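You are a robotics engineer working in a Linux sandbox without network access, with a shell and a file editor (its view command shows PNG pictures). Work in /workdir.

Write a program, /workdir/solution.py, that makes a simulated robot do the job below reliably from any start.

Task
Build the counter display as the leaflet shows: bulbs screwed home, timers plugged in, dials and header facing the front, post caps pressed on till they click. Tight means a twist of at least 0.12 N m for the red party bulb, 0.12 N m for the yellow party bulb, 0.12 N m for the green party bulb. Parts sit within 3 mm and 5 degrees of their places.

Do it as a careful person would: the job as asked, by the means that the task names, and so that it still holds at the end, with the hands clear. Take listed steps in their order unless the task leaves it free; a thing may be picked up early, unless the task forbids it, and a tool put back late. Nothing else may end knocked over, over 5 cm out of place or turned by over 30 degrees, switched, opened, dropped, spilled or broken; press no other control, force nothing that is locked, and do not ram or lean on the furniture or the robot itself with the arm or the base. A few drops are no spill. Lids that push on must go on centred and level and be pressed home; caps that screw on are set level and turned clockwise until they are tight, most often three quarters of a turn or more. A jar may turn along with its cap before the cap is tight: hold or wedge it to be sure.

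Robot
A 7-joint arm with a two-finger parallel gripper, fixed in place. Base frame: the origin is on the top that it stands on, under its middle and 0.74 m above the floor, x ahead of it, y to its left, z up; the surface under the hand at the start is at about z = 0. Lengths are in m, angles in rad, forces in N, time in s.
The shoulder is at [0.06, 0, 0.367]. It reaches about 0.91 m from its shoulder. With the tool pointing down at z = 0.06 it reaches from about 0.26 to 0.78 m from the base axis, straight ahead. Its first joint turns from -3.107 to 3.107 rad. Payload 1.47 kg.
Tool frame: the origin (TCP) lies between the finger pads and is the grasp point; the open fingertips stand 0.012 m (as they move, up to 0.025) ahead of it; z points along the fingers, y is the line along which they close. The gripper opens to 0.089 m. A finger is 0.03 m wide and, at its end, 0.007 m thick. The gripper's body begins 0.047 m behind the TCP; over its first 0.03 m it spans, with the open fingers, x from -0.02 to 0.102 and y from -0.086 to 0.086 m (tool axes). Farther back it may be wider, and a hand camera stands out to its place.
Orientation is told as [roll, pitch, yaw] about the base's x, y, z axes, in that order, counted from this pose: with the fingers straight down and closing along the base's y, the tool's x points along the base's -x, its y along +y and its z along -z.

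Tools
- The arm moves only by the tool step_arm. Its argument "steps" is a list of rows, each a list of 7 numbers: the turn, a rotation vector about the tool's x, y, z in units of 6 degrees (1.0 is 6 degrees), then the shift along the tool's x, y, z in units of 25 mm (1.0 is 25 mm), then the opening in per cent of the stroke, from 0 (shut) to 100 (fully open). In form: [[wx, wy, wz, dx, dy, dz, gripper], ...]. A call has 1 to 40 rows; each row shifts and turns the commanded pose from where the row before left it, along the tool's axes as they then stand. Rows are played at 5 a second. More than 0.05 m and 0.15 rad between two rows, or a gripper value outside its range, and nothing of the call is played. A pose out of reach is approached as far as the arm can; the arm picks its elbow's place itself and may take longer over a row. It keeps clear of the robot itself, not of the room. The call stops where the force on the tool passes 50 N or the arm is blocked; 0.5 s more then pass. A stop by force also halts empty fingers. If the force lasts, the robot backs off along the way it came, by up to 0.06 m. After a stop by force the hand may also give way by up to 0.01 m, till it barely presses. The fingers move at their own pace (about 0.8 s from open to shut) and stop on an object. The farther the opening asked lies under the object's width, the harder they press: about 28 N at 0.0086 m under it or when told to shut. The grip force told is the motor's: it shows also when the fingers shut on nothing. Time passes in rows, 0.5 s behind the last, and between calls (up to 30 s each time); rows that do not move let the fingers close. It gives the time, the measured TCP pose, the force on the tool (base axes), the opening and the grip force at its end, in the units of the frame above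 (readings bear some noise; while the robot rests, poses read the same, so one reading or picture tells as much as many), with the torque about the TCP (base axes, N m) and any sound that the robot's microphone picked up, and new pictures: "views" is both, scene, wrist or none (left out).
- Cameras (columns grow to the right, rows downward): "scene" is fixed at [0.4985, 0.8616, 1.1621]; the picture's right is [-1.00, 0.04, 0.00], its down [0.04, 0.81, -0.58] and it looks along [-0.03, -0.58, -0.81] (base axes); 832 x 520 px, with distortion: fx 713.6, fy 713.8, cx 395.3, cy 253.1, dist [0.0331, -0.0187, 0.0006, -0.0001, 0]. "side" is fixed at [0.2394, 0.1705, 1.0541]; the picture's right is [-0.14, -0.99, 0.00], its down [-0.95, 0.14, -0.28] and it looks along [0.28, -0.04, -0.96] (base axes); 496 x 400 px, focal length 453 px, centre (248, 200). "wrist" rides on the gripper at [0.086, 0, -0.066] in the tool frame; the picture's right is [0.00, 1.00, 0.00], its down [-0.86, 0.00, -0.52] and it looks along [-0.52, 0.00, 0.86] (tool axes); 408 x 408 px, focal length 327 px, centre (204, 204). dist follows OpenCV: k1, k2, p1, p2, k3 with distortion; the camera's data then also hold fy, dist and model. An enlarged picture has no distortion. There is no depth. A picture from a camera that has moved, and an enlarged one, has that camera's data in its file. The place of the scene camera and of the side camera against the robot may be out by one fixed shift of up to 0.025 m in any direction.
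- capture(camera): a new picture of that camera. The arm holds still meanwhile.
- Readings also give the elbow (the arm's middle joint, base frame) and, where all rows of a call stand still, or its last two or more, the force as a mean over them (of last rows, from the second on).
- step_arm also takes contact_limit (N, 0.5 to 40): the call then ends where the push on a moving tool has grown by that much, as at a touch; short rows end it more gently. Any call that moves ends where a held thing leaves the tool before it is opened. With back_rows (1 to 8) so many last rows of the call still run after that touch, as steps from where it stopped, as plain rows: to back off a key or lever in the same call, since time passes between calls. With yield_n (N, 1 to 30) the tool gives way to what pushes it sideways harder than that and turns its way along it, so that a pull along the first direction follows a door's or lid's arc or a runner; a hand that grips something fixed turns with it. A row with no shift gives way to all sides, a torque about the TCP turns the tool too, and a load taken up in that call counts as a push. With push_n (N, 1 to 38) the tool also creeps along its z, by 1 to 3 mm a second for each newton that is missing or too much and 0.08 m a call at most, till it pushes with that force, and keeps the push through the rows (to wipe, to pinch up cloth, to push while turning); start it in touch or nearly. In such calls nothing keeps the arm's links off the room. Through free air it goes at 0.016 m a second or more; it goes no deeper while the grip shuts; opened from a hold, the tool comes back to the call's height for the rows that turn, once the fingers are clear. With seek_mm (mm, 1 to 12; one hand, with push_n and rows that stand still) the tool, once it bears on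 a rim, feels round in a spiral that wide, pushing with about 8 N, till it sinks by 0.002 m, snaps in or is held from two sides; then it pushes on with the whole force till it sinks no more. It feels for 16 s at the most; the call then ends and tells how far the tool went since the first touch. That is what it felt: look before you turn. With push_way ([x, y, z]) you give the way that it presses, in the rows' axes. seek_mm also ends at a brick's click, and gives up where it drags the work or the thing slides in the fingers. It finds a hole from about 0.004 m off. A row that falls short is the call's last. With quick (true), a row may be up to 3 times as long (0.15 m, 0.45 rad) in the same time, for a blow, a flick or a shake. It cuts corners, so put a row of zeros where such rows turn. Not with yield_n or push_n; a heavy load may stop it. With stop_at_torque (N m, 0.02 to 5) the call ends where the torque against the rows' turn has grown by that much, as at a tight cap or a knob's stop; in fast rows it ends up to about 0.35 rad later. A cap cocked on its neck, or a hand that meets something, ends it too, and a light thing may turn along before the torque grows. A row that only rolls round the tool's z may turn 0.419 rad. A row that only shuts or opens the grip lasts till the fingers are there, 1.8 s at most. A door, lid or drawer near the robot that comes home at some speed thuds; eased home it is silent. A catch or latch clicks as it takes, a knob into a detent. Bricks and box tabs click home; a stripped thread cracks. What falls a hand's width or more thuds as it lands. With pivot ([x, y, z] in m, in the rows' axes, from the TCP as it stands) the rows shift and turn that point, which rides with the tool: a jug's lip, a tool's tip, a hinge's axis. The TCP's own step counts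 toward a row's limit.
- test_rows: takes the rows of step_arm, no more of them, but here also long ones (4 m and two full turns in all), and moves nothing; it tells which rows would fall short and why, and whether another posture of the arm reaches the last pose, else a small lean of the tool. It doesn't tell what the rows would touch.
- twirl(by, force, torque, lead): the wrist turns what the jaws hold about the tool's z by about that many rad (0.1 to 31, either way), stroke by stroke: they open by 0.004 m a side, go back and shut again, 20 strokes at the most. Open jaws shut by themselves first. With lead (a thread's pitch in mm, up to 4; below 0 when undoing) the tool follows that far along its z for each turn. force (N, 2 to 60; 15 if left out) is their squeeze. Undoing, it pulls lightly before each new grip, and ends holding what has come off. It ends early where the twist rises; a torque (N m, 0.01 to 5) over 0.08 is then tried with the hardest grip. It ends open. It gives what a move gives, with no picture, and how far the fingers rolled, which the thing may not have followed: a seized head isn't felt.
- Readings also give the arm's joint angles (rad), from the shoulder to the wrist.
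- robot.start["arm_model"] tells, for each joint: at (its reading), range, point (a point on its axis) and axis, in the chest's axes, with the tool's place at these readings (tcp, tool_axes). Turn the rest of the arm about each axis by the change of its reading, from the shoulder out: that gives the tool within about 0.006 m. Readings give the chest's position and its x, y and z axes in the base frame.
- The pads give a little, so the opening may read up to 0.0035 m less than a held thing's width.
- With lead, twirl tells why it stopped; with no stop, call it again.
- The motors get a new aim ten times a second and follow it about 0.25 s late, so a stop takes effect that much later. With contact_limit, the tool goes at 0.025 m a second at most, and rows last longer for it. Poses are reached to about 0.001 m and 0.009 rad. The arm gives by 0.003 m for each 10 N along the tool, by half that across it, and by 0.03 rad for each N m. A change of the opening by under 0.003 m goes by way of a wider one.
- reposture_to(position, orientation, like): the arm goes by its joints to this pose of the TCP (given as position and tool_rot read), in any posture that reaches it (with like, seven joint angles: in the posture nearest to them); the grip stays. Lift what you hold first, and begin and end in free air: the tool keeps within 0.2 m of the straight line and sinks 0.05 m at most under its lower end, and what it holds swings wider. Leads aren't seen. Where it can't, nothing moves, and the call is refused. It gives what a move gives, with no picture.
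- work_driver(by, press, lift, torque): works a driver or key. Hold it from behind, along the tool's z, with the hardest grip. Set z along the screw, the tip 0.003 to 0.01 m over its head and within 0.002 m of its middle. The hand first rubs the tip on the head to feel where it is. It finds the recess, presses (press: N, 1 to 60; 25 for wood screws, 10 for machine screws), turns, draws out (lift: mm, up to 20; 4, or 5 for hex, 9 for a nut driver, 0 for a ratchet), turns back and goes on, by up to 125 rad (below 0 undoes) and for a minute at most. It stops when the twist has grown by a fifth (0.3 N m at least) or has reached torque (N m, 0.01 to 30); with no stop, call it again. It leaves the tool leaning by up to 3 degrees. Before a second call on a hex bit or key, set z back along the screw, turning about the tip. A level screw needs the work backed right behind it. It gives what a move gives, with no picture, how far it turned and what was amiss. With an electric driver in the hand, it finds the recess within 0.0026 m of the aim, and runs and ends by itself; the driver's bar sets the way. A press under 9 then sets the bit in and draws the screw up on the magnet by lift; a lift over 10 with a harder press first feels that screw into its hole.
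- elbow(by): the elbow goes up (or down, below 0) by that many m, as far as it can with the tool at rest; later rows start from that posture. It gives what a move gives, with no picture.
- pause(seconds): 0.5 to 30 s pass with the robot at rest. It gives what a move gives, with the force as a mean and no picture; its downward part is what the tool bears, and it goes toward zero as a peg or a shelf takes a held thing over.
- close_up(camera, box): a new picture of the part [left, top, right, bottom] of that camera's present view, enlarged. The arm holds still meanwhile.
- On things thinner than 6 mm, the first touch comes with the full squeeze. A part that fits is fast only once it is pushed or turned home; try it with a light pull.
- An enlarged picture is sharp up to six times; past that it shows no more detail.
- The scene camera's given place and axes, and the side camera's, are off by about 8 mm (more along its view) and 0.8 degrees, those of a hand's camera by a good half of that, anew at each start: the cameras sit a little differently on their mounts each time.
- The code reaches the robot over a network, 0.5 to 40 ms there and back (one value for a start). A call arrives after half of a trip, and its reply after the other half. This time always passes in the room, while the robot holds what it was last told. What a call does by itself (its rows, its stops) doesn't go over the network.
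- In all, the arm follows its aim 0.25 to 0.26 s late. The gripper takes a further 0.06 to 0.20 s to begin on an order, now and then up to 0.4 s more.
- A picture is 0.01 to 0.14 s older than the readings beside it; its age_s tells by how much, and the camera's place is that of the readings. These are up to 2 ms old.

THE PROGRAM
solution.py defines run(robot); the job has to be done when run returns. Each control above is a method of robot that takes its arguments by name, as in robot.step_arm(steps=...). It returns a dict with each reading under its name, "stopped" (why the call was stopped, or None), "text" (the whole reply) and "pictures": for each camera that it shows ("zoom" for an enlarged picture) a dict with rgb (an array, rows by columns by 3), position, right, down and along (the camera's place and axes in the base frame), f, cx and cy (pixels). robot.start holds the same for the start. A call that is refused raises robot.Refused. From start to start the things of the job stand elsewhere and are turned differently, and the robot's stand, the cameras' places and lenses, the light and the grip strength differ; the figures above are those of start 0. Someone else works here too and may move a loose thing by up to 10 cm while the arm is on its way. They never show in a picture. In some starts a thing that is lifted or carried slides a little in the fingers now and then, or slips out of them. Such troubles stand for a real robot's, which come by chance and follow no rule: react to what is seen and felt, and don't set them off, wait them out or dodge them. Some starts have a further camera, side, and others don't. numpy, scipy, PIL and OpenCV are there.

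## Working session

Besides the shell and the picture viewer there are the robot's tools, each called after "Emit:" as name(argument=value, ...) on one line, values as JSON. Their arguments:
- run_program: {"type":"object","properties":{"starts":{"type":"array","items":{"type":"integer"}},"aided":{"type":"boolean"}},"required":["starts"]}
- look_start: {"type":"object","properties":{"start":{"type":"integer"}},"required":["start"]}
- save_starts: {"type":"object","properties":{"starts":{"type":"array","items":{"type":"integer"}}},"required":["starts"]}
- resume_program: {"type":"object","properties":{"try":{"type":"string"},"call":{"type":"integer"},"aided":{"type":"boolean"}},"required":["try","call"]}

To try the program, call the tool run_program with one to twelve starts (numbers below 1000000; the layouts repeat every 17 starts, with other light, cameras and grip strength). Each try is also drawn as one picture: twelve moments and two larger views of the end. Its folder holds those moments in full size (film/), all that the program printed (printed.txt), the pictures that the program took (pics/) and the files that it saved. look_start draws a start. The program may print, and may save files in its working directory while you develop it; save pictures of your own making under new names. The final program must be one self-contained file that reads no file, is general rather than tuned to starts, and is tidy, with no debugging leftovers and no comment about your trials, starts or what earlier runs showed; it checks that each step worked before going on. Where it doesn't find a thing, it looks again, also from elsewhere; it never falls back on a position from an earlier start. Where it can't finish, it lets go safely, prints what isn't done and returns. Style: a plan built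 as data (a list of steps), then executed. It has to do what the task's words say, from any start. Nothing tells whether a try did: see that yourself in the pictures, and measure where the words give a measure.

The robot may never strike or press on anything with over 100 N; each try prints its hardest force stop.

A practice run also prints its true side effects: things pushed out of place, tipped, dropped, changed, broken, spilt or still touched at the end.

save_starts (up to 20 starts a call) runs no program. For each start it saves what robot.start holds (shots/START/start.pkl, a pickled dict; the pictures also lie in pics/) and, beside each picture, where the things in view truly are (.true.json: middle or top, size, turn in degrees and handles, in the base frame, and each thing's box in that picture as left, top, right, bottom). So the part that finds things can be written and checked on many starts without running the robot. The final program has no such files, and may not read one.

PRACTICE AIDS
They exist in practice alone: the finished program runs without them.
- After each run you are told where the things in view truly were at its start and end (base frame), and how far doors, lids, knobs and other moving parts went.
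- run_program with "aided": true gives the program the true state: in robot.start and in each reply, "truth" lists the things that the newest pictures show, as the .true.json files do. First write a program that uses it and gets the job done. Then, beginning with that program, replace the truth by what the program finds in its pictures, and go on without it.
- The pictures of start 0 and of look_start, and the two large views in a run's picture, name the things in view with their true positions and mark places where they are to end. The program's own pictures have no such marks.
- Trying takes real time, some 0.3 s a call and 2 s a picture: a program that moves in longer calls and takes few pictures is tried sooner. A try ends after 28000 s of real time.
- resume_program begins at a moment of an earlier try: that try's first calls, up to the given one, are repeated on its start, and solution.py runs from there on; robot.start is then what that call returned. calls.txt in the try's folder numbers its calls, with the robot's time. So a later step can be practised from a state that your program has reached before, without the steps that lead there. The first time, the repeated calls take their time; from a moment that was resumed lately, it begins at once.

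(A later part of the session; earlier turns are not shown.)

```bash
cd /workdir; cat dev/src/80_build.py
```

```text
# ---------------------------------------------------------------- handling the parts

@dataclass
class Step:
    """Which kind of part goes where, and the methods that start it in its seat and bring it home.

    `mouth` is its pose in the kit frame as it enters its seat.
    """
    title: str
    kind: Kind
    mouth: np.ndarray
    start: str
    finish: str
    part: Part = None
    state: str = 'open'

    def goal(self, kit):
        return raised(kit @ self.mouth, -self.kind.sunk)


def fingertips_on(point, sides):
    """Poses of the shut hand, upright and leaning, with its tips on a point."""
    return np.array([hand_pose(point, side) @ spin(axis, lean) @ pose(-tip_reach(0) * Z)
                     for side in sides for axis in (X, Y) for lean in both_ways(0, 12, 24, 36, 48)])


class Builder:
    HOVER, LIFT = 0.06, 0.04
    FROM_RACK = 8.0

    def __init__(self, robot, plan):
        self.plan = plan
        self.arm = Arm(robot)
        self.cell = Cell(self.arm)
        self.eyes = Eyes(self.cell)
        self.grip = self.taken_from = None

    def perform(self, step, tries=10):
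        """Carries out a step, trying again when something goes wrong; True once it is seen to be done."""
        lost = False
        while tries > 0:
            try:
                if lost:
                    lost = False
                    self.eyes.retrace(step.part, (self.taken_from, raised(self.cell.kit @ step.mouth, -step.kind.fall)))
                    step.state = 'started' if self.is_in_seat(step) else 'open'
                if step.state == 'open':
                    if not (self.cell.held and self.cell.held.kind is step.kind):
                        self.fetch(step)
                    getattr(self, step.start)(step)
                if step.state == 'started':
                    getattr(self, step.finish)(step)
                self.confirm(step)
                return True
            except Trouble as trouble:
                print(f'{step.title}: {trouble}')
                tries -= 4 if isinstance(trouble, Stumped) else 1
                if isinstance(trouble, Lost):
                    self.release()
                    lost, step.part.seen = True, False
        if self.cell.held:
            self.set_down(self.taken_from)
        return False

    def is_in_seat(self, step):
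        """Whether the part was seen standing in its seat, if not all the way down."""
        part, kind = step.part, step.kind
        goal = kind.nearest(step.goal(self.cell.kit), part.pose)
        x, y, z = apply(inv(goal), part.pose[:3, 3])
        return part.seen and np.hypot(x, y) < 0.004 and z < kind.sunk and apart(goal, part.pose)[1] < 20 * DEG

    def confirm(self, step):
        """Looks whether the part is home.  If not, it is due for another push, or for a new start."""
        part, goal = step.part, step.goal(self.cell.kit)
        part.fitted = self.eyes.inspect(part, goal)
        if part.fitted and step.state != 'started':
            step.state = 'done'
            return
        if not part.seen:
            self.eyes.refind_plinth()
            self.eyes.search(part)
        worth_a_push = self.is_in_seat(step) and (step.state != 'pressed' or step.kind.clicks)
        step.state = 'started' if worth_a_push else 'open'
        raise Trouble('it does not sit in its place')

    def look_over(self):
        """Checks the whole display once more, and puts back what has left its seat.

        Nothing is taken out any more, since other parts may rest on it.  The posts are largely hidden by now; the caps
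        show where they are.
        """
        cell = self.cell
        cell.open_to(STROKE)
        views = [self.eyes.look_at(apply(cell.kit, 0.1 * Z), 0.4, azimuth(cell.kit[:, 0]) + side, 35 * DEG, margin=0.04)
                 for side in (-30 * DEG, -150 * DEG)]
        for step in self.plan:
            if isinstance(step.kind, Post) or self.eyes.shows_home(step.part, step.goal(cell.kit), views):
                continue
            with contextlib.suppress(Trouble):
                self.confirm(step)
            if step.part.seen and norm(step.part.place - apply(step.goal(cell.kit), step.kind.anchor)) > 0.015:
                self.perform(step)

    def stand_back(self):
        """Lays down what is still in the hand, and takes the hand away from the display."""
        if self.cell.held:
            self.set_down(self.taken_from)
        if self.cell.kit is not None:
            self.eyes.look_at(apply(self.cell.kit, 0.1 * Z), 0.4, margin=0.06)

    # ------------------------------------------------------------ picking up

    def rate_grips(self, part, grips, places, taking=False):
        """What each grip costs on each short way of the part (n, m, 4, 4), at whose start the hand comes or goes."""
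        costs = np.zeros((len(grips), len(places)))
        openings = np.array([(grip.opening if taking else grip.width + 0.009, grip.width) for grip in grips])
        tools = np.array([grip.on(places) if taking else places @ grip.tool for grip in grips])
        for opening, width in np.unique(openings, axis=0):
            rows = (openings == (opening, width)).all(1)
            paths = tools[rows].reshape(-1, *places.shape[1:])
            paths = np.concatenate([paths[:, :1] @ pose(-self.HOVER * Z), paths], axis=1)
            balls = np.vstack([hand_balls(opening), finger_balls(width)])
            costs[rows] = self.cell.rate(paths, balls, self.cell.blocks(part)).reshape(-1, len(places))
        leans = tilt_of(tools[:, :, 0] @ DOWN)
        return costs + 0.5 * leans + leans ** 2

    def seatings(self, step, part, grips):
        """The ways to seat a part (its pose at the mouth, its leading corner, its way out), and their costs."""
        kind, ways, extras = step.kind, [], []
        corners = sorted({corner for grip in grips for corner in grip.corners or (0,)})
        for (turn, extra), corner in itertools.product([(turn, 0) for turn in kind.alike] + kind.makeshifts, corners):
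            mouth = self.cell.kit @ step.mouth @ turn
            extras.append([extra if corner in grip.corners else np.inf for grip in grips])
            ways.append((mouth, corner, [raised(mouth, -kind.depth), mouth @ kind.entering(corner, 0, -0.005),
                                         mouth @ kind.entering(corner, 0, kind.outlook)]))
        return ways, self.rate_grips(part, grips, np.array([way[2] for way in ways])) + np.transpose(extras)

    def lifts(self, poses):
        return np.stack([poses, raised(poses, self.LIFT)], axis=1)

    def takings(self, part):
        """The ways to take a part up: the cost, its pose, and the grip."""
        poses = part.kind.righted(part.pose) @ np.array(part.kind.alike)
        costs = self.rate_grips(part, part.kind.grips, self.lifts(poses), True)
        return [(row.min() + grip.cost, poses[row.argmin()], grip)
                for row, grip in zip(costs, part.kind.grips) if np.isfinite(row.min())]

    def direct_moves(self, step, part, takings):
        """Moves that lead straight to the seat: the cost, the part, its pose, the grip, and its pose at the end."""
        if not takings:
            return []
        ways, costs = self.seatings(step, part, [grip for *_, grip in takings])
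        return [(cost + row.min(), part, T, grip, ways[row.argmin()][2][0])
                for (cost, T, grip), row in zip(takings, costs)]

    def stopovers(self, step, part, takings):
        """Moves that put the part down where it can be taken up for its seat, or else nearer to upright."""
        kind, moves = step.kind, []
        seatings, racks = self.seatings(step, part, kind.grips)[1].min(1), self.cell.free_racks(part)
        if len(racks):
            rackings = self.rate_grips(part, kind.grips, self.lifts(racks)).min(1)
            seatings = np.minimum(seatings, self.FROM_RACK + rackings)
        seatings += [grip.cost for grip in kind.grips]
        for effort, rest, spots in self.resting_places(part):
            def handiest(offers, count):
                offers = [(cost + lean, T, grip, rest @ turn) for cost, T, grip in offers for turn in kind.alike
                          if (lean := tilt_of(rest @ turn @ grip.tool @ DOWN)) < 62 * DEG and np.isfinite(cost)]
                return sorted(offers, key=lambda offer: offer[0])[:count]

            layings, onward = handiest(takings, 180 // len(spots)), np.full(len(spots), effort)
            for cost, _, grip, lying in handiest(zip(seatings, seatings, kind.grips), 12 * bool(layings)):
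                onward = np.minimum(onward, cost + self.rate_grips(part, [grip], self.lifts(spots @ lying), True)[0])
            for cost, T, grip, lying in layings:
                row = self.rate_grips(part, [grip], self.lifts(spots @ lying))[0] + onward
                moves.append((cost + row.min(), part, T, grip, spots[row.argmin()] @ lying))
        return moves

    def resting_places(self, part):
        """The ways to put a part down: what it may cost to go on from there, its pose at a spot, and the spots."""
        spots, racks = self.cell.free_spots(part), self.cell.free_racks(part)
        return ([(20.0 + 6 * stage, rest, spots) for stage, rest in part.kind.rests if stage in part.kind.steady]
                + [(self.FROM_RACK, np.eye(4), racks)] * bool(len(racks)))

    def clearings(self, _, part, takings):
        """Moves that put a loose neighbour elsewhere, if it bars ways to take the part, alone or with others."""
        cell, parts, moves = self.cell, self.cell.parts, []
        near = [other for other in parts
                if other.seen and not other.fitted and 0 < norm((other.place - part.place)[:2]) < 0.15]

        def ways_without(others):
            cell.parts = [each for each in parts if each not in others]
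            count, cell.parts = len(self.takings(part)), parts
            return count

        gains = [ways_without([other]) - len(takings) for other in near]
        if not any(gains):
            gains = [ways_without(near) - ways_without(set(near) - {other}) for other in near]
        for other, gain in zip(near, gains):
            steps = [step for step in self.plan if step.kind is other.kind and step.state != 'done']
            if gain > 0 and steps:
                moves += [(cost - 3 * np.log(gain), *move)
                          for cost, *move in self.stopovers(steps[0], other, self.takings(other))
                          if apart(move[-1], other.pose)[0] > 0.05]
        return moves

    def choose(self, step):
        """The part to take next, the grip, and where to put it down if it is not to go straight to the step's seat.

        Where the hand has missed again and again, it first makes room.
        """
        parts = [part for part in self.cell.parts if part.kind is step.kind and not part.fitted]
        parts = [step.part] if step.part in parts else parts
        for part in parts:
            if not part.seen:
                self.eyes.search(part)
        takings = {part: self.takings(part) for part in parts if part.seen}
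        planners = [self.direct_moves, self.stopovers, self.clearings]
        if sum(norm(miss[:3, 3] - part.place) < 0.07 for miss, _ in self.cell.misses for part in takings) > 3:
            planners, self.cell.misses = [self.clearings] + planners[:2], []
        for plan_moves in planners:
            moves = [move for part, ways in takings.items() for move in plan_moves(step, part, ways)]
            for cost, part, T, grip, end in sorted(moves, key=lambda move: move[0])[:40]:
                if np.isfinite(cost) and self.arm.can_reach(grip.on(T)) and self.arm.can_reach(end @ grip.tool):
                    part.pose = T
                    return part, grip, None if plan_moves == self.direct_moves else end
        step.part = None
        for part in takings:
            believed = part.pose
            self.eyes.review(part.place)
            if part.seen and is_near(part.kind.nearest(part.pose, believed), believed, 0.005, 0.1):
                self.shove(part)
        raise Stumped('there is no way to take hold of it' if takings else 'it is nowhere to be seen')

    def slides(self, part):
        """Motions in which a part can slide over the surface under it; first those that open the most grips on it."""
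        cell, kind, place = self.cell, part.kind, part.place
        angles = both_ways(0, 35 * part.is_on_plinth)
        motions = np.array([[pose(place + share * length * way, share * angle * Z) @ pose(-place)
                             for share in np.linspace(0, 1, 12)]
                            for way in (cell.kit @ turns(12))[:, :3, 0] for length in (0.007, 0.015, 0.03, 0.06, 0.11)
                            for angle in angles if abs(cell.level(place + (length + 0.01) * way) - part.bottom) < 0.012])
        if not len(motions):
            return []
        gaps = room(np.concatenate(motions) @ part.pose, kind.balls, cell.props(part, part.bottom)).reshape(-1, 12)
        free = gaps.min(1) > min(gaps[0, 0], 0.001) - 0.001
        motions, gaps = motions[free, -1], gaps[free, -1]
        counts = [np.isfinite(self.rate_grips(part, kind.grips, self.lifts(M @ part.pose @ kind.alike), True)).sum()
                  for M in motions]
        return motions[np.argsort(-np.sqrt(counts) - 50 * gaps)]

    def shoves(self, part):
        """Ways to slide a part: the poses of the shut hand to choose from, its motion, and whether it presses on top.

        The fingertips take a part along by its top only on the smooth plinth; elsewhere they push it from behind.
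        """
        blocks = moved(part.pose, part.kind.blocks)
        for motion in self.slides(part):
            if part.is_on_plinth and isinstance(part.kind, Card) and abs(part.pose[2, 1]) > 0.5:
                yield fingertips_on((*part.place[:2], top_of(blocks)), np.arange(12) * 30 * DEG), motion, True
            elif not turn_of(motion).any():
                way = unit(motion[:3, 3])
                behind = part.place - np.arange(0, 0.2, 0.001)[:, None] * way
                gaps = np.min([distances(behind, *piece) for piece in blocks], axis=0)
                for gap, sides in ((0.013, FACES), (0.02, FACES + np.pi / 2)):
                    tools = fingertips_on((*behind[np.argmax(gaps > gap), :2], part.bottom), azimuth(way) + sides)
                    yield tools[room(tools, hand_balls(0), blocks) > 0.001], pose(0.006 * way) @ motion, False

    def shove(self, part):
        """Slides a part that cannot be gripped into the open, and looks how it lies then."""
        arm, cell = self.arm, self.cell
        for tools, motion, pressing in self.shoves(part):
            paths = np.stack([raised(tools, 0.06), raised(tools, 0.008), raised(motion @ tools, 0.008)], axis=1)
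            costs = cell.rate(paths, hand_balls(0), cell.blocks(part), 0.002) + np.abs(tools[:, 2, :2]) @ (3, 1)
            if np.isfinite(costs).any():
                tool = tools[costs.argmin()]
                cell.open_to(0.0)
                cell.travel(raised(tool, 0.06))
                arm.move(raised(tool, -0.012), pace=0.002, contact_limit=2)
                if pressing:
                    arm.move(motion @ arm.tool, pace=0.002, turn=0.04, push_n=3, push_way=arm.downward())
                else:
                    arm.glide(raised(arm.tool, 0.0015))
                    arm.move(motion @ arm.tool, pace=0.004, contact_limit=6)
                arm.move(raised(arm.tool, 0.06), pace=0.005, contact_limit=10)
                cell.open_to(STROKE)
                part.pose, part.seen = motion @ part.pose, False
                self.eyes.study(part, part.place)
                return

    def fetch(self, step):
        """Picks a part up in a grip that will do for its seat."""
        cell, eyes = self.cell, self.eyes
        if cell.held:
            self.set_down(self.taken_from)
        if isinstance(step.kind, Card):
            eyes.face(next(part for part in cell.parts if part.kind is step.kind))
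        hidden = False
        for _ in range(8):
            part, grip, stopover = self.choose(step)
            planned = part.pose
            cell.open_to(grip.opening)
            cell.travel(grip.on(planned) @ pose(-self.HOVER * Z))
            view = eyes.view()
            if not (eyes.track(part, view) or hidden):
                eyes.search(part, view)
                hidden = part.seen and is_near(part.kind.nearest(part.pose, planned), planned, 0.005, 0.15)
            elif is_near(grip.on(planned), grip.on(part.kind.righted(part.pose)), 0.006, 0.12):
                step.part, part.seen, hidden = part, True, False
                self.take(part, grip)
                if stopover is None:
                    return
                self.set_down(stopover)
        raise Trouble('it does not keep still')

    def take(self, part, grip):
        part.pose = part.kind.righted(part.pose)
        arm, target = self.arm, grip.on(part.pose)
        complaint = 'the hand met something on its way to the part'
        if arm.move(target @ pose(-0.05 * Z), target, pace=0.005, contact_limit=4):
            if carried(target[None], finger_balls(grip.width))[0, :, 2].min() < self.cell.level(part.place) + 0.006:
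                arm.move(raised(target, -0.007), pace=0.001, contact_limit=2)
                arm.glide(raised(arm.tool, tip_reach(grip.width) - tip_reach(grip.opening) + 0.0003))
                target[2, 3] = arm.tool[2, 3]
            hold = pose(apply(inv(arm.tool), target[:3, 3]) * (1, 0, 1)) @ inv(grip.tool)
            arm.set_opening(0.0)
            complaint = 'the fingers did not close on the part'
            if 0.55 * grip.width < arm.gap < grip.width + 0.003:
                self.grip, self.taken_from, arm.width = grip, part.pose @ spin(X, grip.tip), grip.width
                self.cell.carry(part, hold)
                if arm.move(raised(arm.tool, self.LIFT), pace=0.005, contact_limit=14):
                    return
                complaint = 'the part is stuck'
                self.release()
            arm.set_opening(grip.opening)
        self.cell.misses.append((target, 3))
        arm.glide(target @ pose(-self.HOVER * Z), pace=0.01)
        self.eyes.review(part.place)
        raise Trouble(complaint)

    # ------------------------------------------------------------ putting down

    def put(self, *poses, **options):
        """Moves the held part through poses; True if nothing stopped it."""
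        return self.arm.move(*(T @ inv(self.cell.hold) for T in poses), **options)

    def sunk(self, mouth):
        return mouth[2, 3] - (self.arm.tool @ self.cell.hold)[2, 3]

    def release(self):
        """Notes that the hand is empty."""
        self.cell.held.pose, self.arm.width = self.arm.tool @ self.cell.hold, 0.0
        self.cell.carry(None, None)

    def let_go(self):
        self.release()
        self.arm.set_opening(self.grip.width + 0.009)
        self.withdraw()

    def withdraw(self):
        arm = self.arm
        goal = arm.tool @ pose(-0.055 * Z)
        arm.glide(goal, pace=0.015)
        if apart(arm.tool, goal)[0] > 0.004:
            arm.glide(goal, pace=0.015)

    def feel(self):
        """Lets the held part, which bears on the rim of a hole, feel round for the way in."""
        arm = self.arm
        arm.play(arm.still(2), push_n=6, seek_mm=4, push_way=arm.downward())

    def check_hold(self, view):
        """Measures how the part lies in the hand; a card between the pads shows the camera too little for that."""
        if not self.grip.is_flat:
            self.eyes.check_hold(view, self.grip.rolls)

    def present_grip(self):
        return replace(self.grip, tool=inv(self.cell.hold))

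    def set_down(self, wish):
        """Lowers the held part till it touches, and lets go: as wished if the hand can, or else where there is room."""
        part, kind = self.cell.held, self.cell.held.kind
        options = [(0, wish)] + [(effort, spot @ rest @ turn) for effort, rest, spots in self.resting_places(part)
                                 for spot in spots for turn in kind.alike]
        extras, places = map(np.array, zip(*options))
        T = places[np.argmin(self.rate_grips(part, [self.present_grip()], self.lifts(places))[0] + extras)]
        self.cell.travel(raised(T, self.LIFT) @ inv(self.cell.hold))
        self.check_hold(self.eyes.view())
        if self.put(raised(T, 0.015), pace=0.005, contact_limit=4):
            self.put(raised(T, -0.01), pace=0.002, contact_limit=3)
        if self.sunk(T) < -0.004 and tilt_of(T) < 0.3 and not self.grip.is_flat:
            self.feel()
        self.let_go()
        part.pose = raised(part.pose, T[2, 3] - part.pose[2, 3])

    # ------------------------------------------------------------ starting a part in its seat

    def line_up(self, step):
        """Brings the held part over its seat and looks at both; gives its pose at the mouth and the leading corner."""
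        cell, eyes = self.cell, self.eyes
        for _ in range(4):
            hold, kit = cell.hold, cell.kit
            ways, costs = self.seatings(step, cell.held, [self.present_grip()])
            if not np.isfinite(costs.min()):
                break
            mouth, corner, way = ways[costs.argmin()]
            cell.travel(way[-1] @ inv(hold))
            view = eyes.view()
            self.check_hold(view)
            if not eyes.check_plinth(view):
                eyes.refind_plinth()
            elif is_near(hold, cell.hold, 0.008, 0.06):
                return cell.kit @ inv(kit) @ mouth, corner
        self.set_down(self.taken_from)
        raise Trouble('it lies badly in the hand')

    def push_in(self, step, mouth):
        """Pushes the part down as far as it goes with the force that suits it."""
        arm, kind = self.arm, step.kind
        if kind.depth - self.sunk(mouth) > 0.015:
            arm.move(raised(arm.tool, self.sunk(mouth) - kind.depth + 0.005), pace=0.005, contact_limit=kind.push)
        for _ in range(3):
            arm.move(raised(arm.tool, self.sunk(mouth) - kind.depth - 0.012), pace=0.002, contact_limit=kind.push)
            if self.sunk(mouth) > kind.depth - (0.008 if kind.clicks else 0.002):
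                break

    def back_out(self, mouth):
        """Lifts the part off a seat that it does not enter, and notes that the hand fared badly there."""
        self.cell.misses.append((raised(mouth, -self.cell.held.kind.depth) @ self.grip.tool, 1))
        self.arm.glide(raised(self.arm.tool, max(self.sunk(mouth), 0) + 0.03), pace=0.008)

    def lower_in(self, step):
        """Lowers the held part into the mouth of its seat, feeling for it if need be, and pushes it in."""
        arm, kind = self.arm, step.kind
        arm.clicked = False
        for aside in (0, 0.0007, -0.0007):
            mouth = self.line_up(step)[0] @ pose(aside * Y)
            if self.put(raised(mouth, 0.007), pace=0.005, contact_limit=kind.touch + 2):
                for _ in range(2):
                    if self.sunk(mouth) < -0.003:
                        self.put(raised(mouth, -kind.probe), pace=0.0015, contact_limit=kind.touch)
            if self.sunk(mouth) < kind.bite:
                self.feel()
            if self.sunk(mouth) > kind.bite:
                self.push_in(step, mouth)
            if kind.bite < self.sunk(mouth) < kind.depth + 0.009 or (kind.clicks and arm.clicked):
                step.state = 'home' if (arm.clicked if kind.clicks else kind.depth == kind.sunk) else 'started'
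                return self.let_go()
            self.back_out(mouth)
        self.set_down(self.taken_from)
        raise Trouble('it does not find its seat')

    def ease_in(self, step):
        """Lowers the header level into both grooves.

        A corner that catches would turn it in the fingers, so it goes in short steps, and aside if it starts to twist.
        """
        arm, kind = self.arm, step.kind
        mouth, idle, top, twists = self.line_up(step)[0], arm.torque, 0.024, 0

        def twist():
            return (arm.torque - idle) @ mouth[:3, 1]

        for x, y in ((0, 0), (1, 0), (0, 1), (0, -1), (2, 0), (1, 1), (1, -1), (-1, 0), (3, 0)):
            aim = mouth @ pose((x * np.copysign(0.003, twists), y * 0.0025, 0))
            if all(self.put(raised(aim, height), contact_limit=kind.touch) and abs(twist()) < 0.12
                   for height in np.arange(top, -kind.probe, -0.002)):
                self.push_in(step, mouth)
                break
            twists += twist()
            arm.glide(raised(arm.tool, 0.007))
            top = -self.sunk(mouth)
        if self.sunk(mouth) > kind.bite:
            step.state = 'home'
            return self.let_go()
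        self.back_out(mouth)
        self.set_down(self.taken_from)
        raise Trouble('it does not find its grooves')

    def hook_in(self, step):
        """Hooks one lower corner of a ticket into its slot, brings it up to the slot's end, levels it and lowers it."""
        arm, kind = self.arm, step.kind
        if 0 in self.grip.corners:
            return self.lower_in(step)
        mouth, corner = self.line_up(step)

        def hang(inset, height, slope=1.0, **options):
            return self.put(pose(aside * mouth[:3, 1]) @ mouth @ kind.entering(corner, inset, height, slope), **options)

        def corner_place():
            x, _, z = apply(inv(mouth) @ arm.tool @ self.cell.hold, corner * kind.HALF * X)
            return kind.HALF - corner * x, z

        def is_at_end(stops):
            """The farther a stop is from where the slot should end, the more often it has to recur."""
            repeats = sum(abs(stop - stops[-1]) < 0.0005 + kind.SLACK / 4 for stop in stops)
            return repeats > np.searchsorted((0.0008, 0.0015 + kind.SLACK), abs(stops[-1]))

        height, clear, stops = -kind.HOOK, 0.008, []
        for aside in (0, 0.001, -0.001, 0):
            if hang(0.004, clear, pace=0.005, contact_limit=5) and hang(0.004, height, pace=0.0015, contact_limit=3.5):
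                break
            clear = corner_place()[1] + 0.006
        else:
            # A corner that is stopped wherever it is tried has met the slot's bottom: the ticket hangs that much lower.
            slide = corner_place()[1] + kind.depth
            if slide < 0.02:
                self.cell.carry(self.cell.held, inv(arm.tool) @ raised(arm.tool @ self.cell.hold, -slide))
            height = corner_place()[1] + 0.004
            hang(0.004, height)
        for force in np.arange(1.6, 3.7, 0.4):
            if hang(-0.007 - 2 * kind.SLACK, height, pace=0.0007, contact_limit=force):
                break
            stops.append(corner_place()[0] + kind.SLACK)
            if is_at_end(stops):
                hang(stops[-1], height, 0, turn=kind.SLOPE / 10, contact_limit=4)
                hang(stops[-1], 0.003 - kind.depth, 0, pace=0.002, contact_limit=4)
                if self.sunk(mouth) > 0.002:
                    self.push_in(step, mouth)
                if self.sunk(mouth) > kind.bite:
                    step.state = 'home'
                    return self.let_go()
                break
        self.back_out(mouth)
        self.set_down(self.taken_from)
        raise Trouble('it does not find its slot')

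    # ------------------------------------------------------------ bringing a part home

    def press_home(self, step):
        """Presses on the middle of the part's top with the tips of the shut fingers."""
        arm, cell, kind = self.arm, self.cell, step.kind
        cell.open_to(0.0)
        tools = fingertips_on(apply(step.goal(cell.kit), kind.top), azimuth(cell.kit[:, 0]) + np.array((0, np.pi)))
        costs = cell.rate(np.stack([raised(tools, 0.04), tools], axis=1), hand_balls(0), cell.blocks(step.part), -0.002)
        tool = tools[np.argmin(costs + 3 * tilt_of(tools @ DOWN))]
        above = raised(tool, 0.025 + step.part.pose[2, 3] - step.goal(cell.kit)[2, 3])
        cell.travel(above)
        arm.move(raised(tool, -0.01), pace=0.003, contact_limit=4)
        arm.move(raised(tool, -0.02), pace=0.001, contact_limit=kind.press - 6)
        step.state, step.part.pose = 'pressed', step.goal(cell.kit)
        arm.glide(raised(above, 0.02), pace=0.015)
        cell.open_to(0.06)

    def screw_home(self, step):
        """Turns a bulb clockwise, stroke by stroke, till it is tight; the camera keeps away from the robot."""
        arm, cell, kind = self.arm, self.cell, step.kind
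        swing, wide, firm, twist = 1.5, 2 * kind.RADIUS + 0.012, 2 * kind.RADIUS - 0.0045, 0.2
        globe = apply(raised(step.goal(cell.kit), 0.006), kind.anchor)
        tool = hand_pose(globe, azimuth(globe - arm.chain.shoulder) + swing)
        cell.open_to(wide)
        cell.travel(raised(tool, self.HOVER))
        arm.picture()
        if not arm.move(tool, pace=0.005, contact_limit=4):
            self.withdraw()
            return
        for _ in range(9):
            arm.opening = firm
            nudge_in = [[0, 0, 0, 0, 0, 0.0007 / 0.025, arm.per_cent()]]
            tight = not arm.play(arm.still() + nudge_in + arm.roll(2 * swing, 0.2), stop_at_torque=twist)
            tight = tight and not arm.play(arm.roll(0.5, 0.04), stop_at_torque=twist)
            arm.set_opening(wide)
            if tight:
                step.state, step.part.pose = 'home', step.goal(cell.kit)
                return self.withdraw()
            back = wrap(azimuth(tool[:, 0]) - azimuth(arm.tool[:, 0]) - swing) + swing
            arm.play(arm.roll(-back, 0.4))
            arm.glide(tool)
        self.withdraw()
```

```bash
cd /workdir; cat dev/src/90_main.py; cat dev/exp_drop2.py dev/aid.py dev/build.sh dev/t_tmp2.py
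```

```text
# ---------------------------------------------------------------- the job

BULBS = {'red': Bulb(RED), 'yellow': Bulb(YELLOW), 'green': Bulb(GREEN)}
TICKETS = {'red': Ticket(RED), 'yellow': Ticket(YELLOW), 'green': Ticket(GREEN)}
TIMER, POST, HEADER, CAP = Timer(), Post(), Header(BLUE), Cap(ORANGE)
SIDES = ('left', 'right')
POST_TOP = PLINTH_TOP + Post.LENGTH

# The places that the kit board has for its parts; they only tell where to look first.
HOMES = ([(BULBS[colour], pose((0.245, y, BOARD_TOP))) for colour, y in zip(BULBS, (0.16, -0.02, 0.07))]
         + [(TIMER, pose((0.36, y, BOARD_TOP + 0.003))) for y in (0.015, 0.145)]
         + [(TICKETS[colour], pose(foot)) for colour, foot in zip(TICKETS, TICKET_RACKS)]
         + [(POST, pose((-0.325, y, BOARD_TOP))) for y in (0.03, 0.13)]
         + [(HEADER, pose((-0.395, 0.09, BOARD_TOP), np.pi / 2 * Z))]
         + [(CAP, pose((x, -0.045, BOARD_TOP))) for x in (-0.31, -0.24)])


def make_plan():
    """The leaflet's steps in their order."""
    return ([Step(f'screw in the {colour} bulb', BULBS[colour], pose(top), 'lower_in', 'screw_home')
             for colour, top in zip(BULBS, LAMPS)]
            + [Step(f'plug in the {side} timer', TIMER, pose(top), 'lower_in', 'press_home')
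               for side, top in zip(SIDES, OUTLETS)]
            + [Step(f'slot in the {colour} ticket', TICKETS[colour], pose(top), 'hook_in', 'press_home')
               for colour, top in zip(TICKETS, SLOTS)]
            + [Step(f'stand up the {side} post', POST, pose(top) @ turn, 'lower_in', 'press_home')
               for side, top, turn in zip(SIDES, SLEEVES, turns(2))]
            + [Step('slide in the header', HEADER, pose((0, SLEEVES[0][1], POST_TOP)), 'ease_in', 'press_home')]
            + [Step(f'press on the {side} cap', CAP, pose((*top[:2], POST_TOP)), 'lower_in', 'press_home')
               for side, top in zip(SIDES, SLEEVES)])


def build(builder):
    """Goes through the plan.  Among parts of one sort, one that gives trouble gets another turn after the others."""
    builder.eyes.survey(HOMES)
    for _, steps in itertools.groupby(builder.plan, lambda step: type(step.kind)):
        troubled = [step for step in list(steps) if not builder.perform(step)]
        if not all(builder.perform(step) for step in troubled):
            return
    builder.look_over()


def run(robot):
    builder = Builder(robot, make_plan())
    for stage in (build, Builder.stand_back):
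        try:
            stage(builder)
        except (Trouble, robot.Refused) as trouble:
            print(f'Stopped: {trouble}')
    left = [step.title for step in builder.plan if step.state != 'done']
    print('Not done: ' + '; '.join(left) if left else 'The display is built.')
RNG=np.random.default_rng();PENDING=[];LEFT=[];MAXCALLS=1500;MAXREAL=1700
CHANCE={Bulb:.4,Timer:.4,Ticket:.45,Post:.5,Header:0,Cap:.5}
_take=Builder.take
def take(self,part,grip):
    LEFT.clear();_take(self,part,grip)
    if PENDING:
        step=PENDING.pop();LEFT[:]=[RNG.uniform(0,.08+norm((step.goal(self.cell.kit)-self.arm.tool)[:2,3]))]
Builder.take=take
_play2=Arm.play
def play2(self,rows,**k):
    if LEFT and self.width and not k:
        s=np.cumsum([.025*norm(r[3:6]) for r in rows]);i=int(np.searchsorted(s,LEFT[0]))
        if i>=len(rows): LEFT[0]-=s[-1]
        else:
            LEFT.clear();w=min(100,100*(self.gap+.010)/STROKE);i=max(i-1,0)
            rows=rows[:i]+[r[:6]+[w] for r in (rows[i:]+self.still(3))[:3]];width=self.width;self.width=0
            _play2(self,rows);print('DROP',SPY.n,'at',SPY.kit((self.tool@SPY.builder.cell.hold)[:3,3]))
            _play2(self,[r[:6]+[w] for r in self.still(2)]);_play2(self,self.still());raise Lost('by hand')
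    return _play2(self,rows,**k)
Arm.play=play2
_perf=Builder.perform
def perform(self,step,*a):
    first=not hasattr(step,'tried');step.tried=1;LEFT.clear()
    PENDING[:]=[step]*int(first and RNG.uniform()<CHANCE[type(step.kind)]);r=_perf(self,step,*a)
    return r or not (first or isinstance(step.kind,(Post,Header)))
Builder.perform=perform
import pickle,time,traceback
np.set_printoptions(suppress=True,precision=1,linewidth=170)
LAY=[(.4428,.0809,-135),(.4074,.0452,-135),(.256,.12,-90),(.256,.32,-90),(.256,-.18,-90),(.256,.02,-90)]
NAMES={**{k:c+' party bulb' for c,k in BULBS.items()},**{k:c+' price ticket' for c,k in TICKETS.items()},TIMER:'dial timer',POST:'grooved post',HEADER:'header board',CAP:'post cap'}
MID={Bulb:.0392,Timer:.028,Ticket:.018,Post:.0885,Header:.065,Cap:.009}
MAXCALLS,MAXREAL=900,3600
class Runaway(Exception): pass
def ticket_no(tag):
    import os
    for i in range(99):
        try: os.mkdir('/tmp/var_%s_%d'%(tag,i));return i
        except FileExistsError: pass
class Spy:
    """Logs what truly happens."""
    def __init__(self,robot):
        self._r=robot;self.start=robot.start;self.Refused=robot.Refused;self.n=0;self.things=[dict(t) for t in robot.start.get('truth',[])];self.rel=None;self.time=0;self.builder=None;self.t0=time.time();self.pics=0
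    def __getattr__(self,name):
        f=getattr(self._r,name)
        def call(**kw):
            if self.n>MAXCALLS or time.time()-self.t0>MAXREAL: raise Runaway()
            self.n+=1;self.pics+=name in('capture','close_up')
            try: r=f(**kw)
            except self.Refused as e: print('  ~refused',self.n,name,str(e)[:200]);raise
            self.watch(name,r);return r
        return call
    def kit(self,p): 
        K=self.builder.cell.board;return (1000*apply(inv(K),p)).round() if K is not None else p
    def watch(self,name,r):
        self.time=r.get('time',self.time)
        if 'ft_torque' in r: self.last=r
        if r.get('heard'): print('  ~heard',self.n,name,r['heard'])
        if r.get('stopped') and 'as much as was asked' not in r['stopped'] and 'torque asked' not in r['stopped']: print('  ~stopped',self.n,name,r['stopped'][:150])
        if 'truth' not in r: return
        cell=self.builder.cell;arm=cell.arm
        tool=pose(r['position'], Rotation.from_euler('xyz', r['tool_rot']).as_rotvec()) @ DOWN if 'position' in r else arm.tool
        held=cell.held;used=set()
        if held is None: self.rel=None
        for t in r['truth']:
            same=[(norm(np.subtract(o['centre'],t['centre'])),i) for i,o in enumerate(self.things) if o['name']==t['name'] and i not in used]
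            rel=apply(inv(tool),t['centre'])
            inhand=held is not None and NAMES[held.kind]==t['name'] and norm(rel-apply(cell.hold,MID[type(held.kind)]*Z))<0.035
            if inhand and self.rel is not None: i=self.rel[0]
            else:
                same=[x for x in same if self.rel is None or x[1]!=self.rel[0]] or same
                if not same or (min(same)[0]>0.03 and len([o for o in self.things if o['name']==t['name']])<sum(NAMES[k]==t['name'] for k,_ in HOMES)): self.things.append(dict(t));used.add(len(self.things)-1);continue
                i=min(same)[1]
            used.add(i);o=self.things[i];d=norm(np.subtract(o['centre'],t['centre']))
            if inhand:
                if self.rel is None: self.rel=(i,rel)
                if norm(rel-self.rel[1])>0.0025: print('  ~slide',self.n,name,t['name'],(1000*(rel-self.rel[1])).round(1),'tilt',t['tilt']);self.rel=(i,rel)
            elif (d>0.0045 or abs(t['tilt']-o['tilt'])>3) and name!='twirl': print('  ~moved',self.n,name,'t=%.0f'%self.time,t['name'],self.kit(o['centre']),'->',self.kit(t['centre']),'yaw',o['yaw'],t['yaw'],'tilt',t['tilt'],'tcp',self.kit(tool[:3,3]))
            self.things[i]=dict(t)
    def off(self,part,goal):
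        c=apply(goal,MID[type(part.kind)]*Z);t=min([t for t in self.things if t['name']==NAMES[part.kind]],key=lambda t:norm(c-t['centre']));return 1000*self.builder.cell.kit[:3,:3].T@(t['centre']-c)
    def err(self,part):
        c=apply(part.pose,MID[type(part.kind)]*Z);ts=[t for t in self.things if t['name']==NAMES[part.kind]]
        if not ts: return ''
        t=min(ts,key=lambda t:norm(c-t['centre']));yaw=np.arctan2(part.pose[1,0],part.pose[0,0])
        per=2*np.pi/len(part.kind.alike);dy=(yaw-t['yaw']*DEG+per/2)%per-per/2
        return 'err %s yaw %s tilt %.1f/%d'%(1000*self.builder.cell.kit[:3,:3].T@(c-t['centre']),'-' if isinstance(part.kind,Bulb) else round(dy/DEG),tilt_of(part.pose)/DEG,t['tilt'])
def wrap_method(cls,name,after):
    f=getattr(cls,name)
    def g(self,*a,**k):
        r=f(self,*a,**k);after(self,r,*a);return r
    setattr(cls,name,g)
SPY=None;LAST={};DUMP=[]
_fit=fit
def fit(*a,**k):
    LAST['fit']=r=_fit(*a,**k);return r
_View=View.__init__
def _vi(self,picture,*a):
    _View(self,picture,*a);self.n=SPY.n if SPY else 0;self.picture=picture
View.__init__=_vi
def dump(tag,eyes,views,part):
    cell=eyes.cell;ix=lambda p:None if p is None else cell.parts.index(p)
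    pickle.dump(dict(tag=tag,views=[(v.picture,v.fingers) for v in views],mount=eyes.mount,balance=eyes.balance,kit=cell.kit,board=cell.board,poses=[p.pose for p in cell.parts],fitted=[p.fitted for p in cell.parts],seen=[p.seen for p in cell.parts],part=ix(part),held=ix(cell.held),hold=cell.hold,tool=cell.arm.tool,gap=cell.arm.gap,camera=cell.arm.camera,truth=[dict(t) for t in SPY.things]),open('d%04d_%s%s.pkl'%(views[0].n,tag,'' if part is None else ix(part)),'wb'))
_track=Eyes.track
def track(self,part,view):
    dump('spot',self,[view],part);r=_track(self,part,view);q=settle([view],part.kind,part.pose,0)[1]
    print(' spot',view.n,NAMES[part.kind],r,SPY.err(part),'sup %.2f n %d'%(q.support,q.count));return r
Eyes.track=track
_spot=Eyes.spot
def spot(self,part,view,tried):
    t=time.process_time();r=_spot(self,part,view,tried);print(' find',view.n,NAMES[part.kind],r,SPY.err(part),'cpu %.1f'%(time.process_time()-t));return r
Eyes.spot=spot
_study=Eyes.study
def study(self,part,centre):
    n=SPY.n;t=time.process_time();r=_study(self,part,centre);vs=[v for v in DUMP if v.n>n];vs and dump('study',self,vs,part);q=settle(vs,part.kind,part.pose,0)[1]
    print(' study',n,'-',SPY.n,NAMES[part.kind],r,'at',SPY.kit(centre),'views',len(vs),SPY.err(part),'sup %.2f n %d'%(q.support,q.count),'cpu %.0f'%(time.process_time()-t));return r
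Eyes.study=study
_view=Eyes.view
def view_(self,box=None):
    v=_view(self,box);DUMP.append(v);del DUMP[:-4];return v
Eyes.view=view_
_ch=Eyes.check_hold
def ch(self,r,*a):
    h=self.cell.hold;_ch(self,r,*a);cell=self.cell;h2=cell.hold;cell.hold=h;dump('hold',self,[v for v in DUMP if v.n>=r.n],cell.held);cell.hold=h2
    cell.held.pose=self.arm.tool@cell.hold
    print(' hold',r.n,'foot shift',1000*(cell.hold-h)[:3,3],'turn',turn_of(cell.hold@inv(h))/DEG,SPY.err(cell.held),'sup %.2f n %d'%(LAST['fit'].support,LAST['fit'].count));return r
Eyes.check_hold=ch
_cp=Eyes.check_plinth
def cp(self,view):
    k=self.cell.kit;r=_cp(self,view);d=1000*(inv(k)@self.cell.kit)[:2,3]
    if norm(d)>0.5 or LAST['fit'].support<0.5: print('  plinth',d,'sup %.2f n %d'%(LAST['fit'].support,LAST['fit'].count))
    return r
Eyes.check_plinth=cp
wrap_method(Builder,'choose',lambda s,r,step:print(' choose',SPY.n,'' if r[0].kind is step.kind else 'CLEAR '+NAMES[r[0].kind],'lean %d seat %d roll %d w %d'%(round(tilt_of(r[1].on(r[0].pose)@DOWN)/DEG),round(tilt_of(r[1].tool@DOWN)/DEG),round(r[1].tip/DEG),1000*r[1].width),'' if r[2] is None else 'stopover %s tilt %d'%(SPY.kit(r[2][:3,3]),tilt_of(r[2])/DEG)))
wrap_method(Builder,'push_in',lambda s,r,step,mouth:print(' sunk',SPY.n,'%.1f of %.1f'%(1000*s.sunk(mouth),1000*step.kind.depth)))
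_play=Arm.play
def play(self,rows,**k):
    r=_play(self,rows,**k)
    if k.get('stop_at_torque')==0.2: print(' stroke' if r else ' tight',SPY.n,'twist %.2f'%self.torque[2],'F',self.force,'gap %.1f'%(1000*self.gap),'q7 %.2f'%self.q[6],'tcp',1000*apply(inv(SPY.builder.cell.kit),self.tool[:3,3]),[t['centre'][2] for t in SPY.things if 'bulb' in t['name'] and norm(t['centre']-self.tool[:3,3])<.04])
    return r
Arm.play=play
_mis=misplacement
_insp=Eyes.inspect
def insp(self,part,goal):
    n=SPY.n;r=_insp(self,part,goal);vs=[v for v in DUMP if v.n>n];dump('confirm',self,vs,part);print(' confirm',SPY.n,r,'views',len(vs),'%.2f'%LAST.pop('mis',9),SPY.err(part),'true off',SPY.off(part,goal),'sup %.2f n %d'%(LAST['fit'].support,LAST['fit'].count));return r
Eyes.inspect=insp
def misplacement(*a):
    LAST['mis']=r=_mis(*a);return r
_put=Builder.put
def put(self,*a,**k):
    r=_put(self,*a,**k)
    if not r: print('  touch',SPY.n,'foot',1000*apply(inv(self.cell.kit),(self.arm.tool@self.cell.hold)[:3,3]),'goal',1000*apply(inv(self.cell.kit),a[-1][:3,3]),'F',self.cell.kit[:3,:3].T@self.arm.force,'M',100*self.cell.kit[:3,:3].T@SPY.last['ft_torque'],'T' if 'torque' in str(self.arm.stopped) else '')
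    return r
Builder.put=put
wrap_method(Eyes,'align',lambda s,r,views:len(views)==6 and print(' align',len(views),'sup %.2f n %d'%(r.support,r.count),'kit',1000*s.cell.kit[:2,3],'%.2f'%(np.arctan2(s.cell.kit[1,0],s.cell.kit[0,0])/DEG),'mount',1000*s.mount[:3,3],1000*turn_of(s.mount)))
def setup(robot):
    global SPY
    SPY=Spy(robot);SPY.builder=b=Builder(SPY,make_plan());return b
_perform=Builder.perform
def perform(self,step,tries=10):
    if ONLY and not any(w in step.title for w in ONLY): return True
    print('==',step.title,'call',SPY.n,'t=%.0f'%SPY.time)
    return _perform(self,step,tries)
_lo=Builder.look_over
def look_over(self):
    print('== look over call',SPY.n)
    if not ONLY: _lo(self)
Builder.look_over=look_over
Builder.perform=perform
def verdict(plan,builder):
    P=[t for t in SPY.things if t['name']=='display plinth']
    if not P: return ''
    K=pose((*P[0]['centre'][:2],0),P[0]['yaw']*DEG*Z);out=[];worst=(0,'')
    for s in plan:
        if ONLY and not any(w in s.title for w in ONLY): continue
        G=s.goal(K);c=apply(G,MID[type(s.kind)]*Z);ts=[t for t in SPY.things if t['name']==NAMES[s.kind]]
        if not ts: out.append(s.title+' unseen');continue
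        t=min(ts,key=lambda t:norm(c-t['centre']));d=1000*K[:3,:3].T@(t['centre']-c);per=2*np.pi/len(s.kind.alike)
        dy=0 if isinstance(s.kind,Bulb) else ((t['yaw']*DEG-azimuth(G[:,0])+per/2)%per-per/2)/DEG
        worst=max(worst,(round(float(norm(d)),1),s.title.split('the ')[1]))
        if norm(d)>2.4 or abs(dy)>3 or t['tilt']>3 or d[2]>1.2: out.append('%s %s yaw %d tilt %d'%(s.title,d,dy,t['tilt']))
    return 'plinth moved %s worst %s %s'%(1000*(inv(builder.cell.board)@builder.cell.kit)[:2,3],worst,out)
def run(robot):
    builder=setup(robot);plan=builder.plan;bad=[]
    try:
        build(builder)
        builder.stand_back()
    except Exception as e: traceback.print_exc(file=__import__('sys').stdout,limit=-3);bad.append(repr(e))
    print(' '*2900+verdict(plan,builder),'NOT DONE',[s.title for s in plan if s.state!='done' and (not ONLY or any(w in s.title for w in ONLY))],bad,'calls',SPY.n,'real',round(time.time()-SPY.t0),'cpu',round(time.process_time()),'pics',SPY.pics)
ONLY=()
#!/bin/bash
# build.sh [experiment.py]: concatenates the sources (and an experiment that overrides run) into solution.py
cd /workdir; cat dev/src/*.py $@ > solution.py; python3 -m pyflakes solution.py 2>/dev/null; python3 -c "import ast;ast.parse(open('solution.py').read())"
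from dump import *
ims=[]
for f in sorted(glob.glob('/workdir/runs/061_start2[45][382]/d*fallen*')):
    d,eyes,views,part=load(f);part.seen=False;t,G=truth(d,part);kind=part.kind
    if t['tilt']>60: continue
    fits=[fit_pose(views,kind.outline,g,0.01,0.2,CLOSING_IN,pivot=g@pose(kind.anchor)) for s in (1,-1) for g in [pose(t['centre'],t['yaw']*DEG*Z)@spin(X,s*t['tilt']*DEG)@pose(-kind.anchor)]]
    T,r=max(fits,key=lambda p:p[1].merit);print(f[21:26],'true fit sup %.2f n %d merit %.0f'%(r.support,r.count,r.merit),[kind.faces_right(v,T) for v in views],eyes.is_possible(part,T))
    sieve=Sieve(kind,views,[np.float32(0.4+0.6*(eyes.unclaimed(v,part)>0.15)) for v in views])
    for g in sieve.guesses(np.array(t['centre'])+(.02,-.015,0),.009): print('   ',(1000*(apply(g,kind.anchor)-t['centre'])).round(),round(tilt_of(g)/DEG))
    ims+=[draw(v,[(kind.outline,T)]) for v in views]
tile(ims,3)
```

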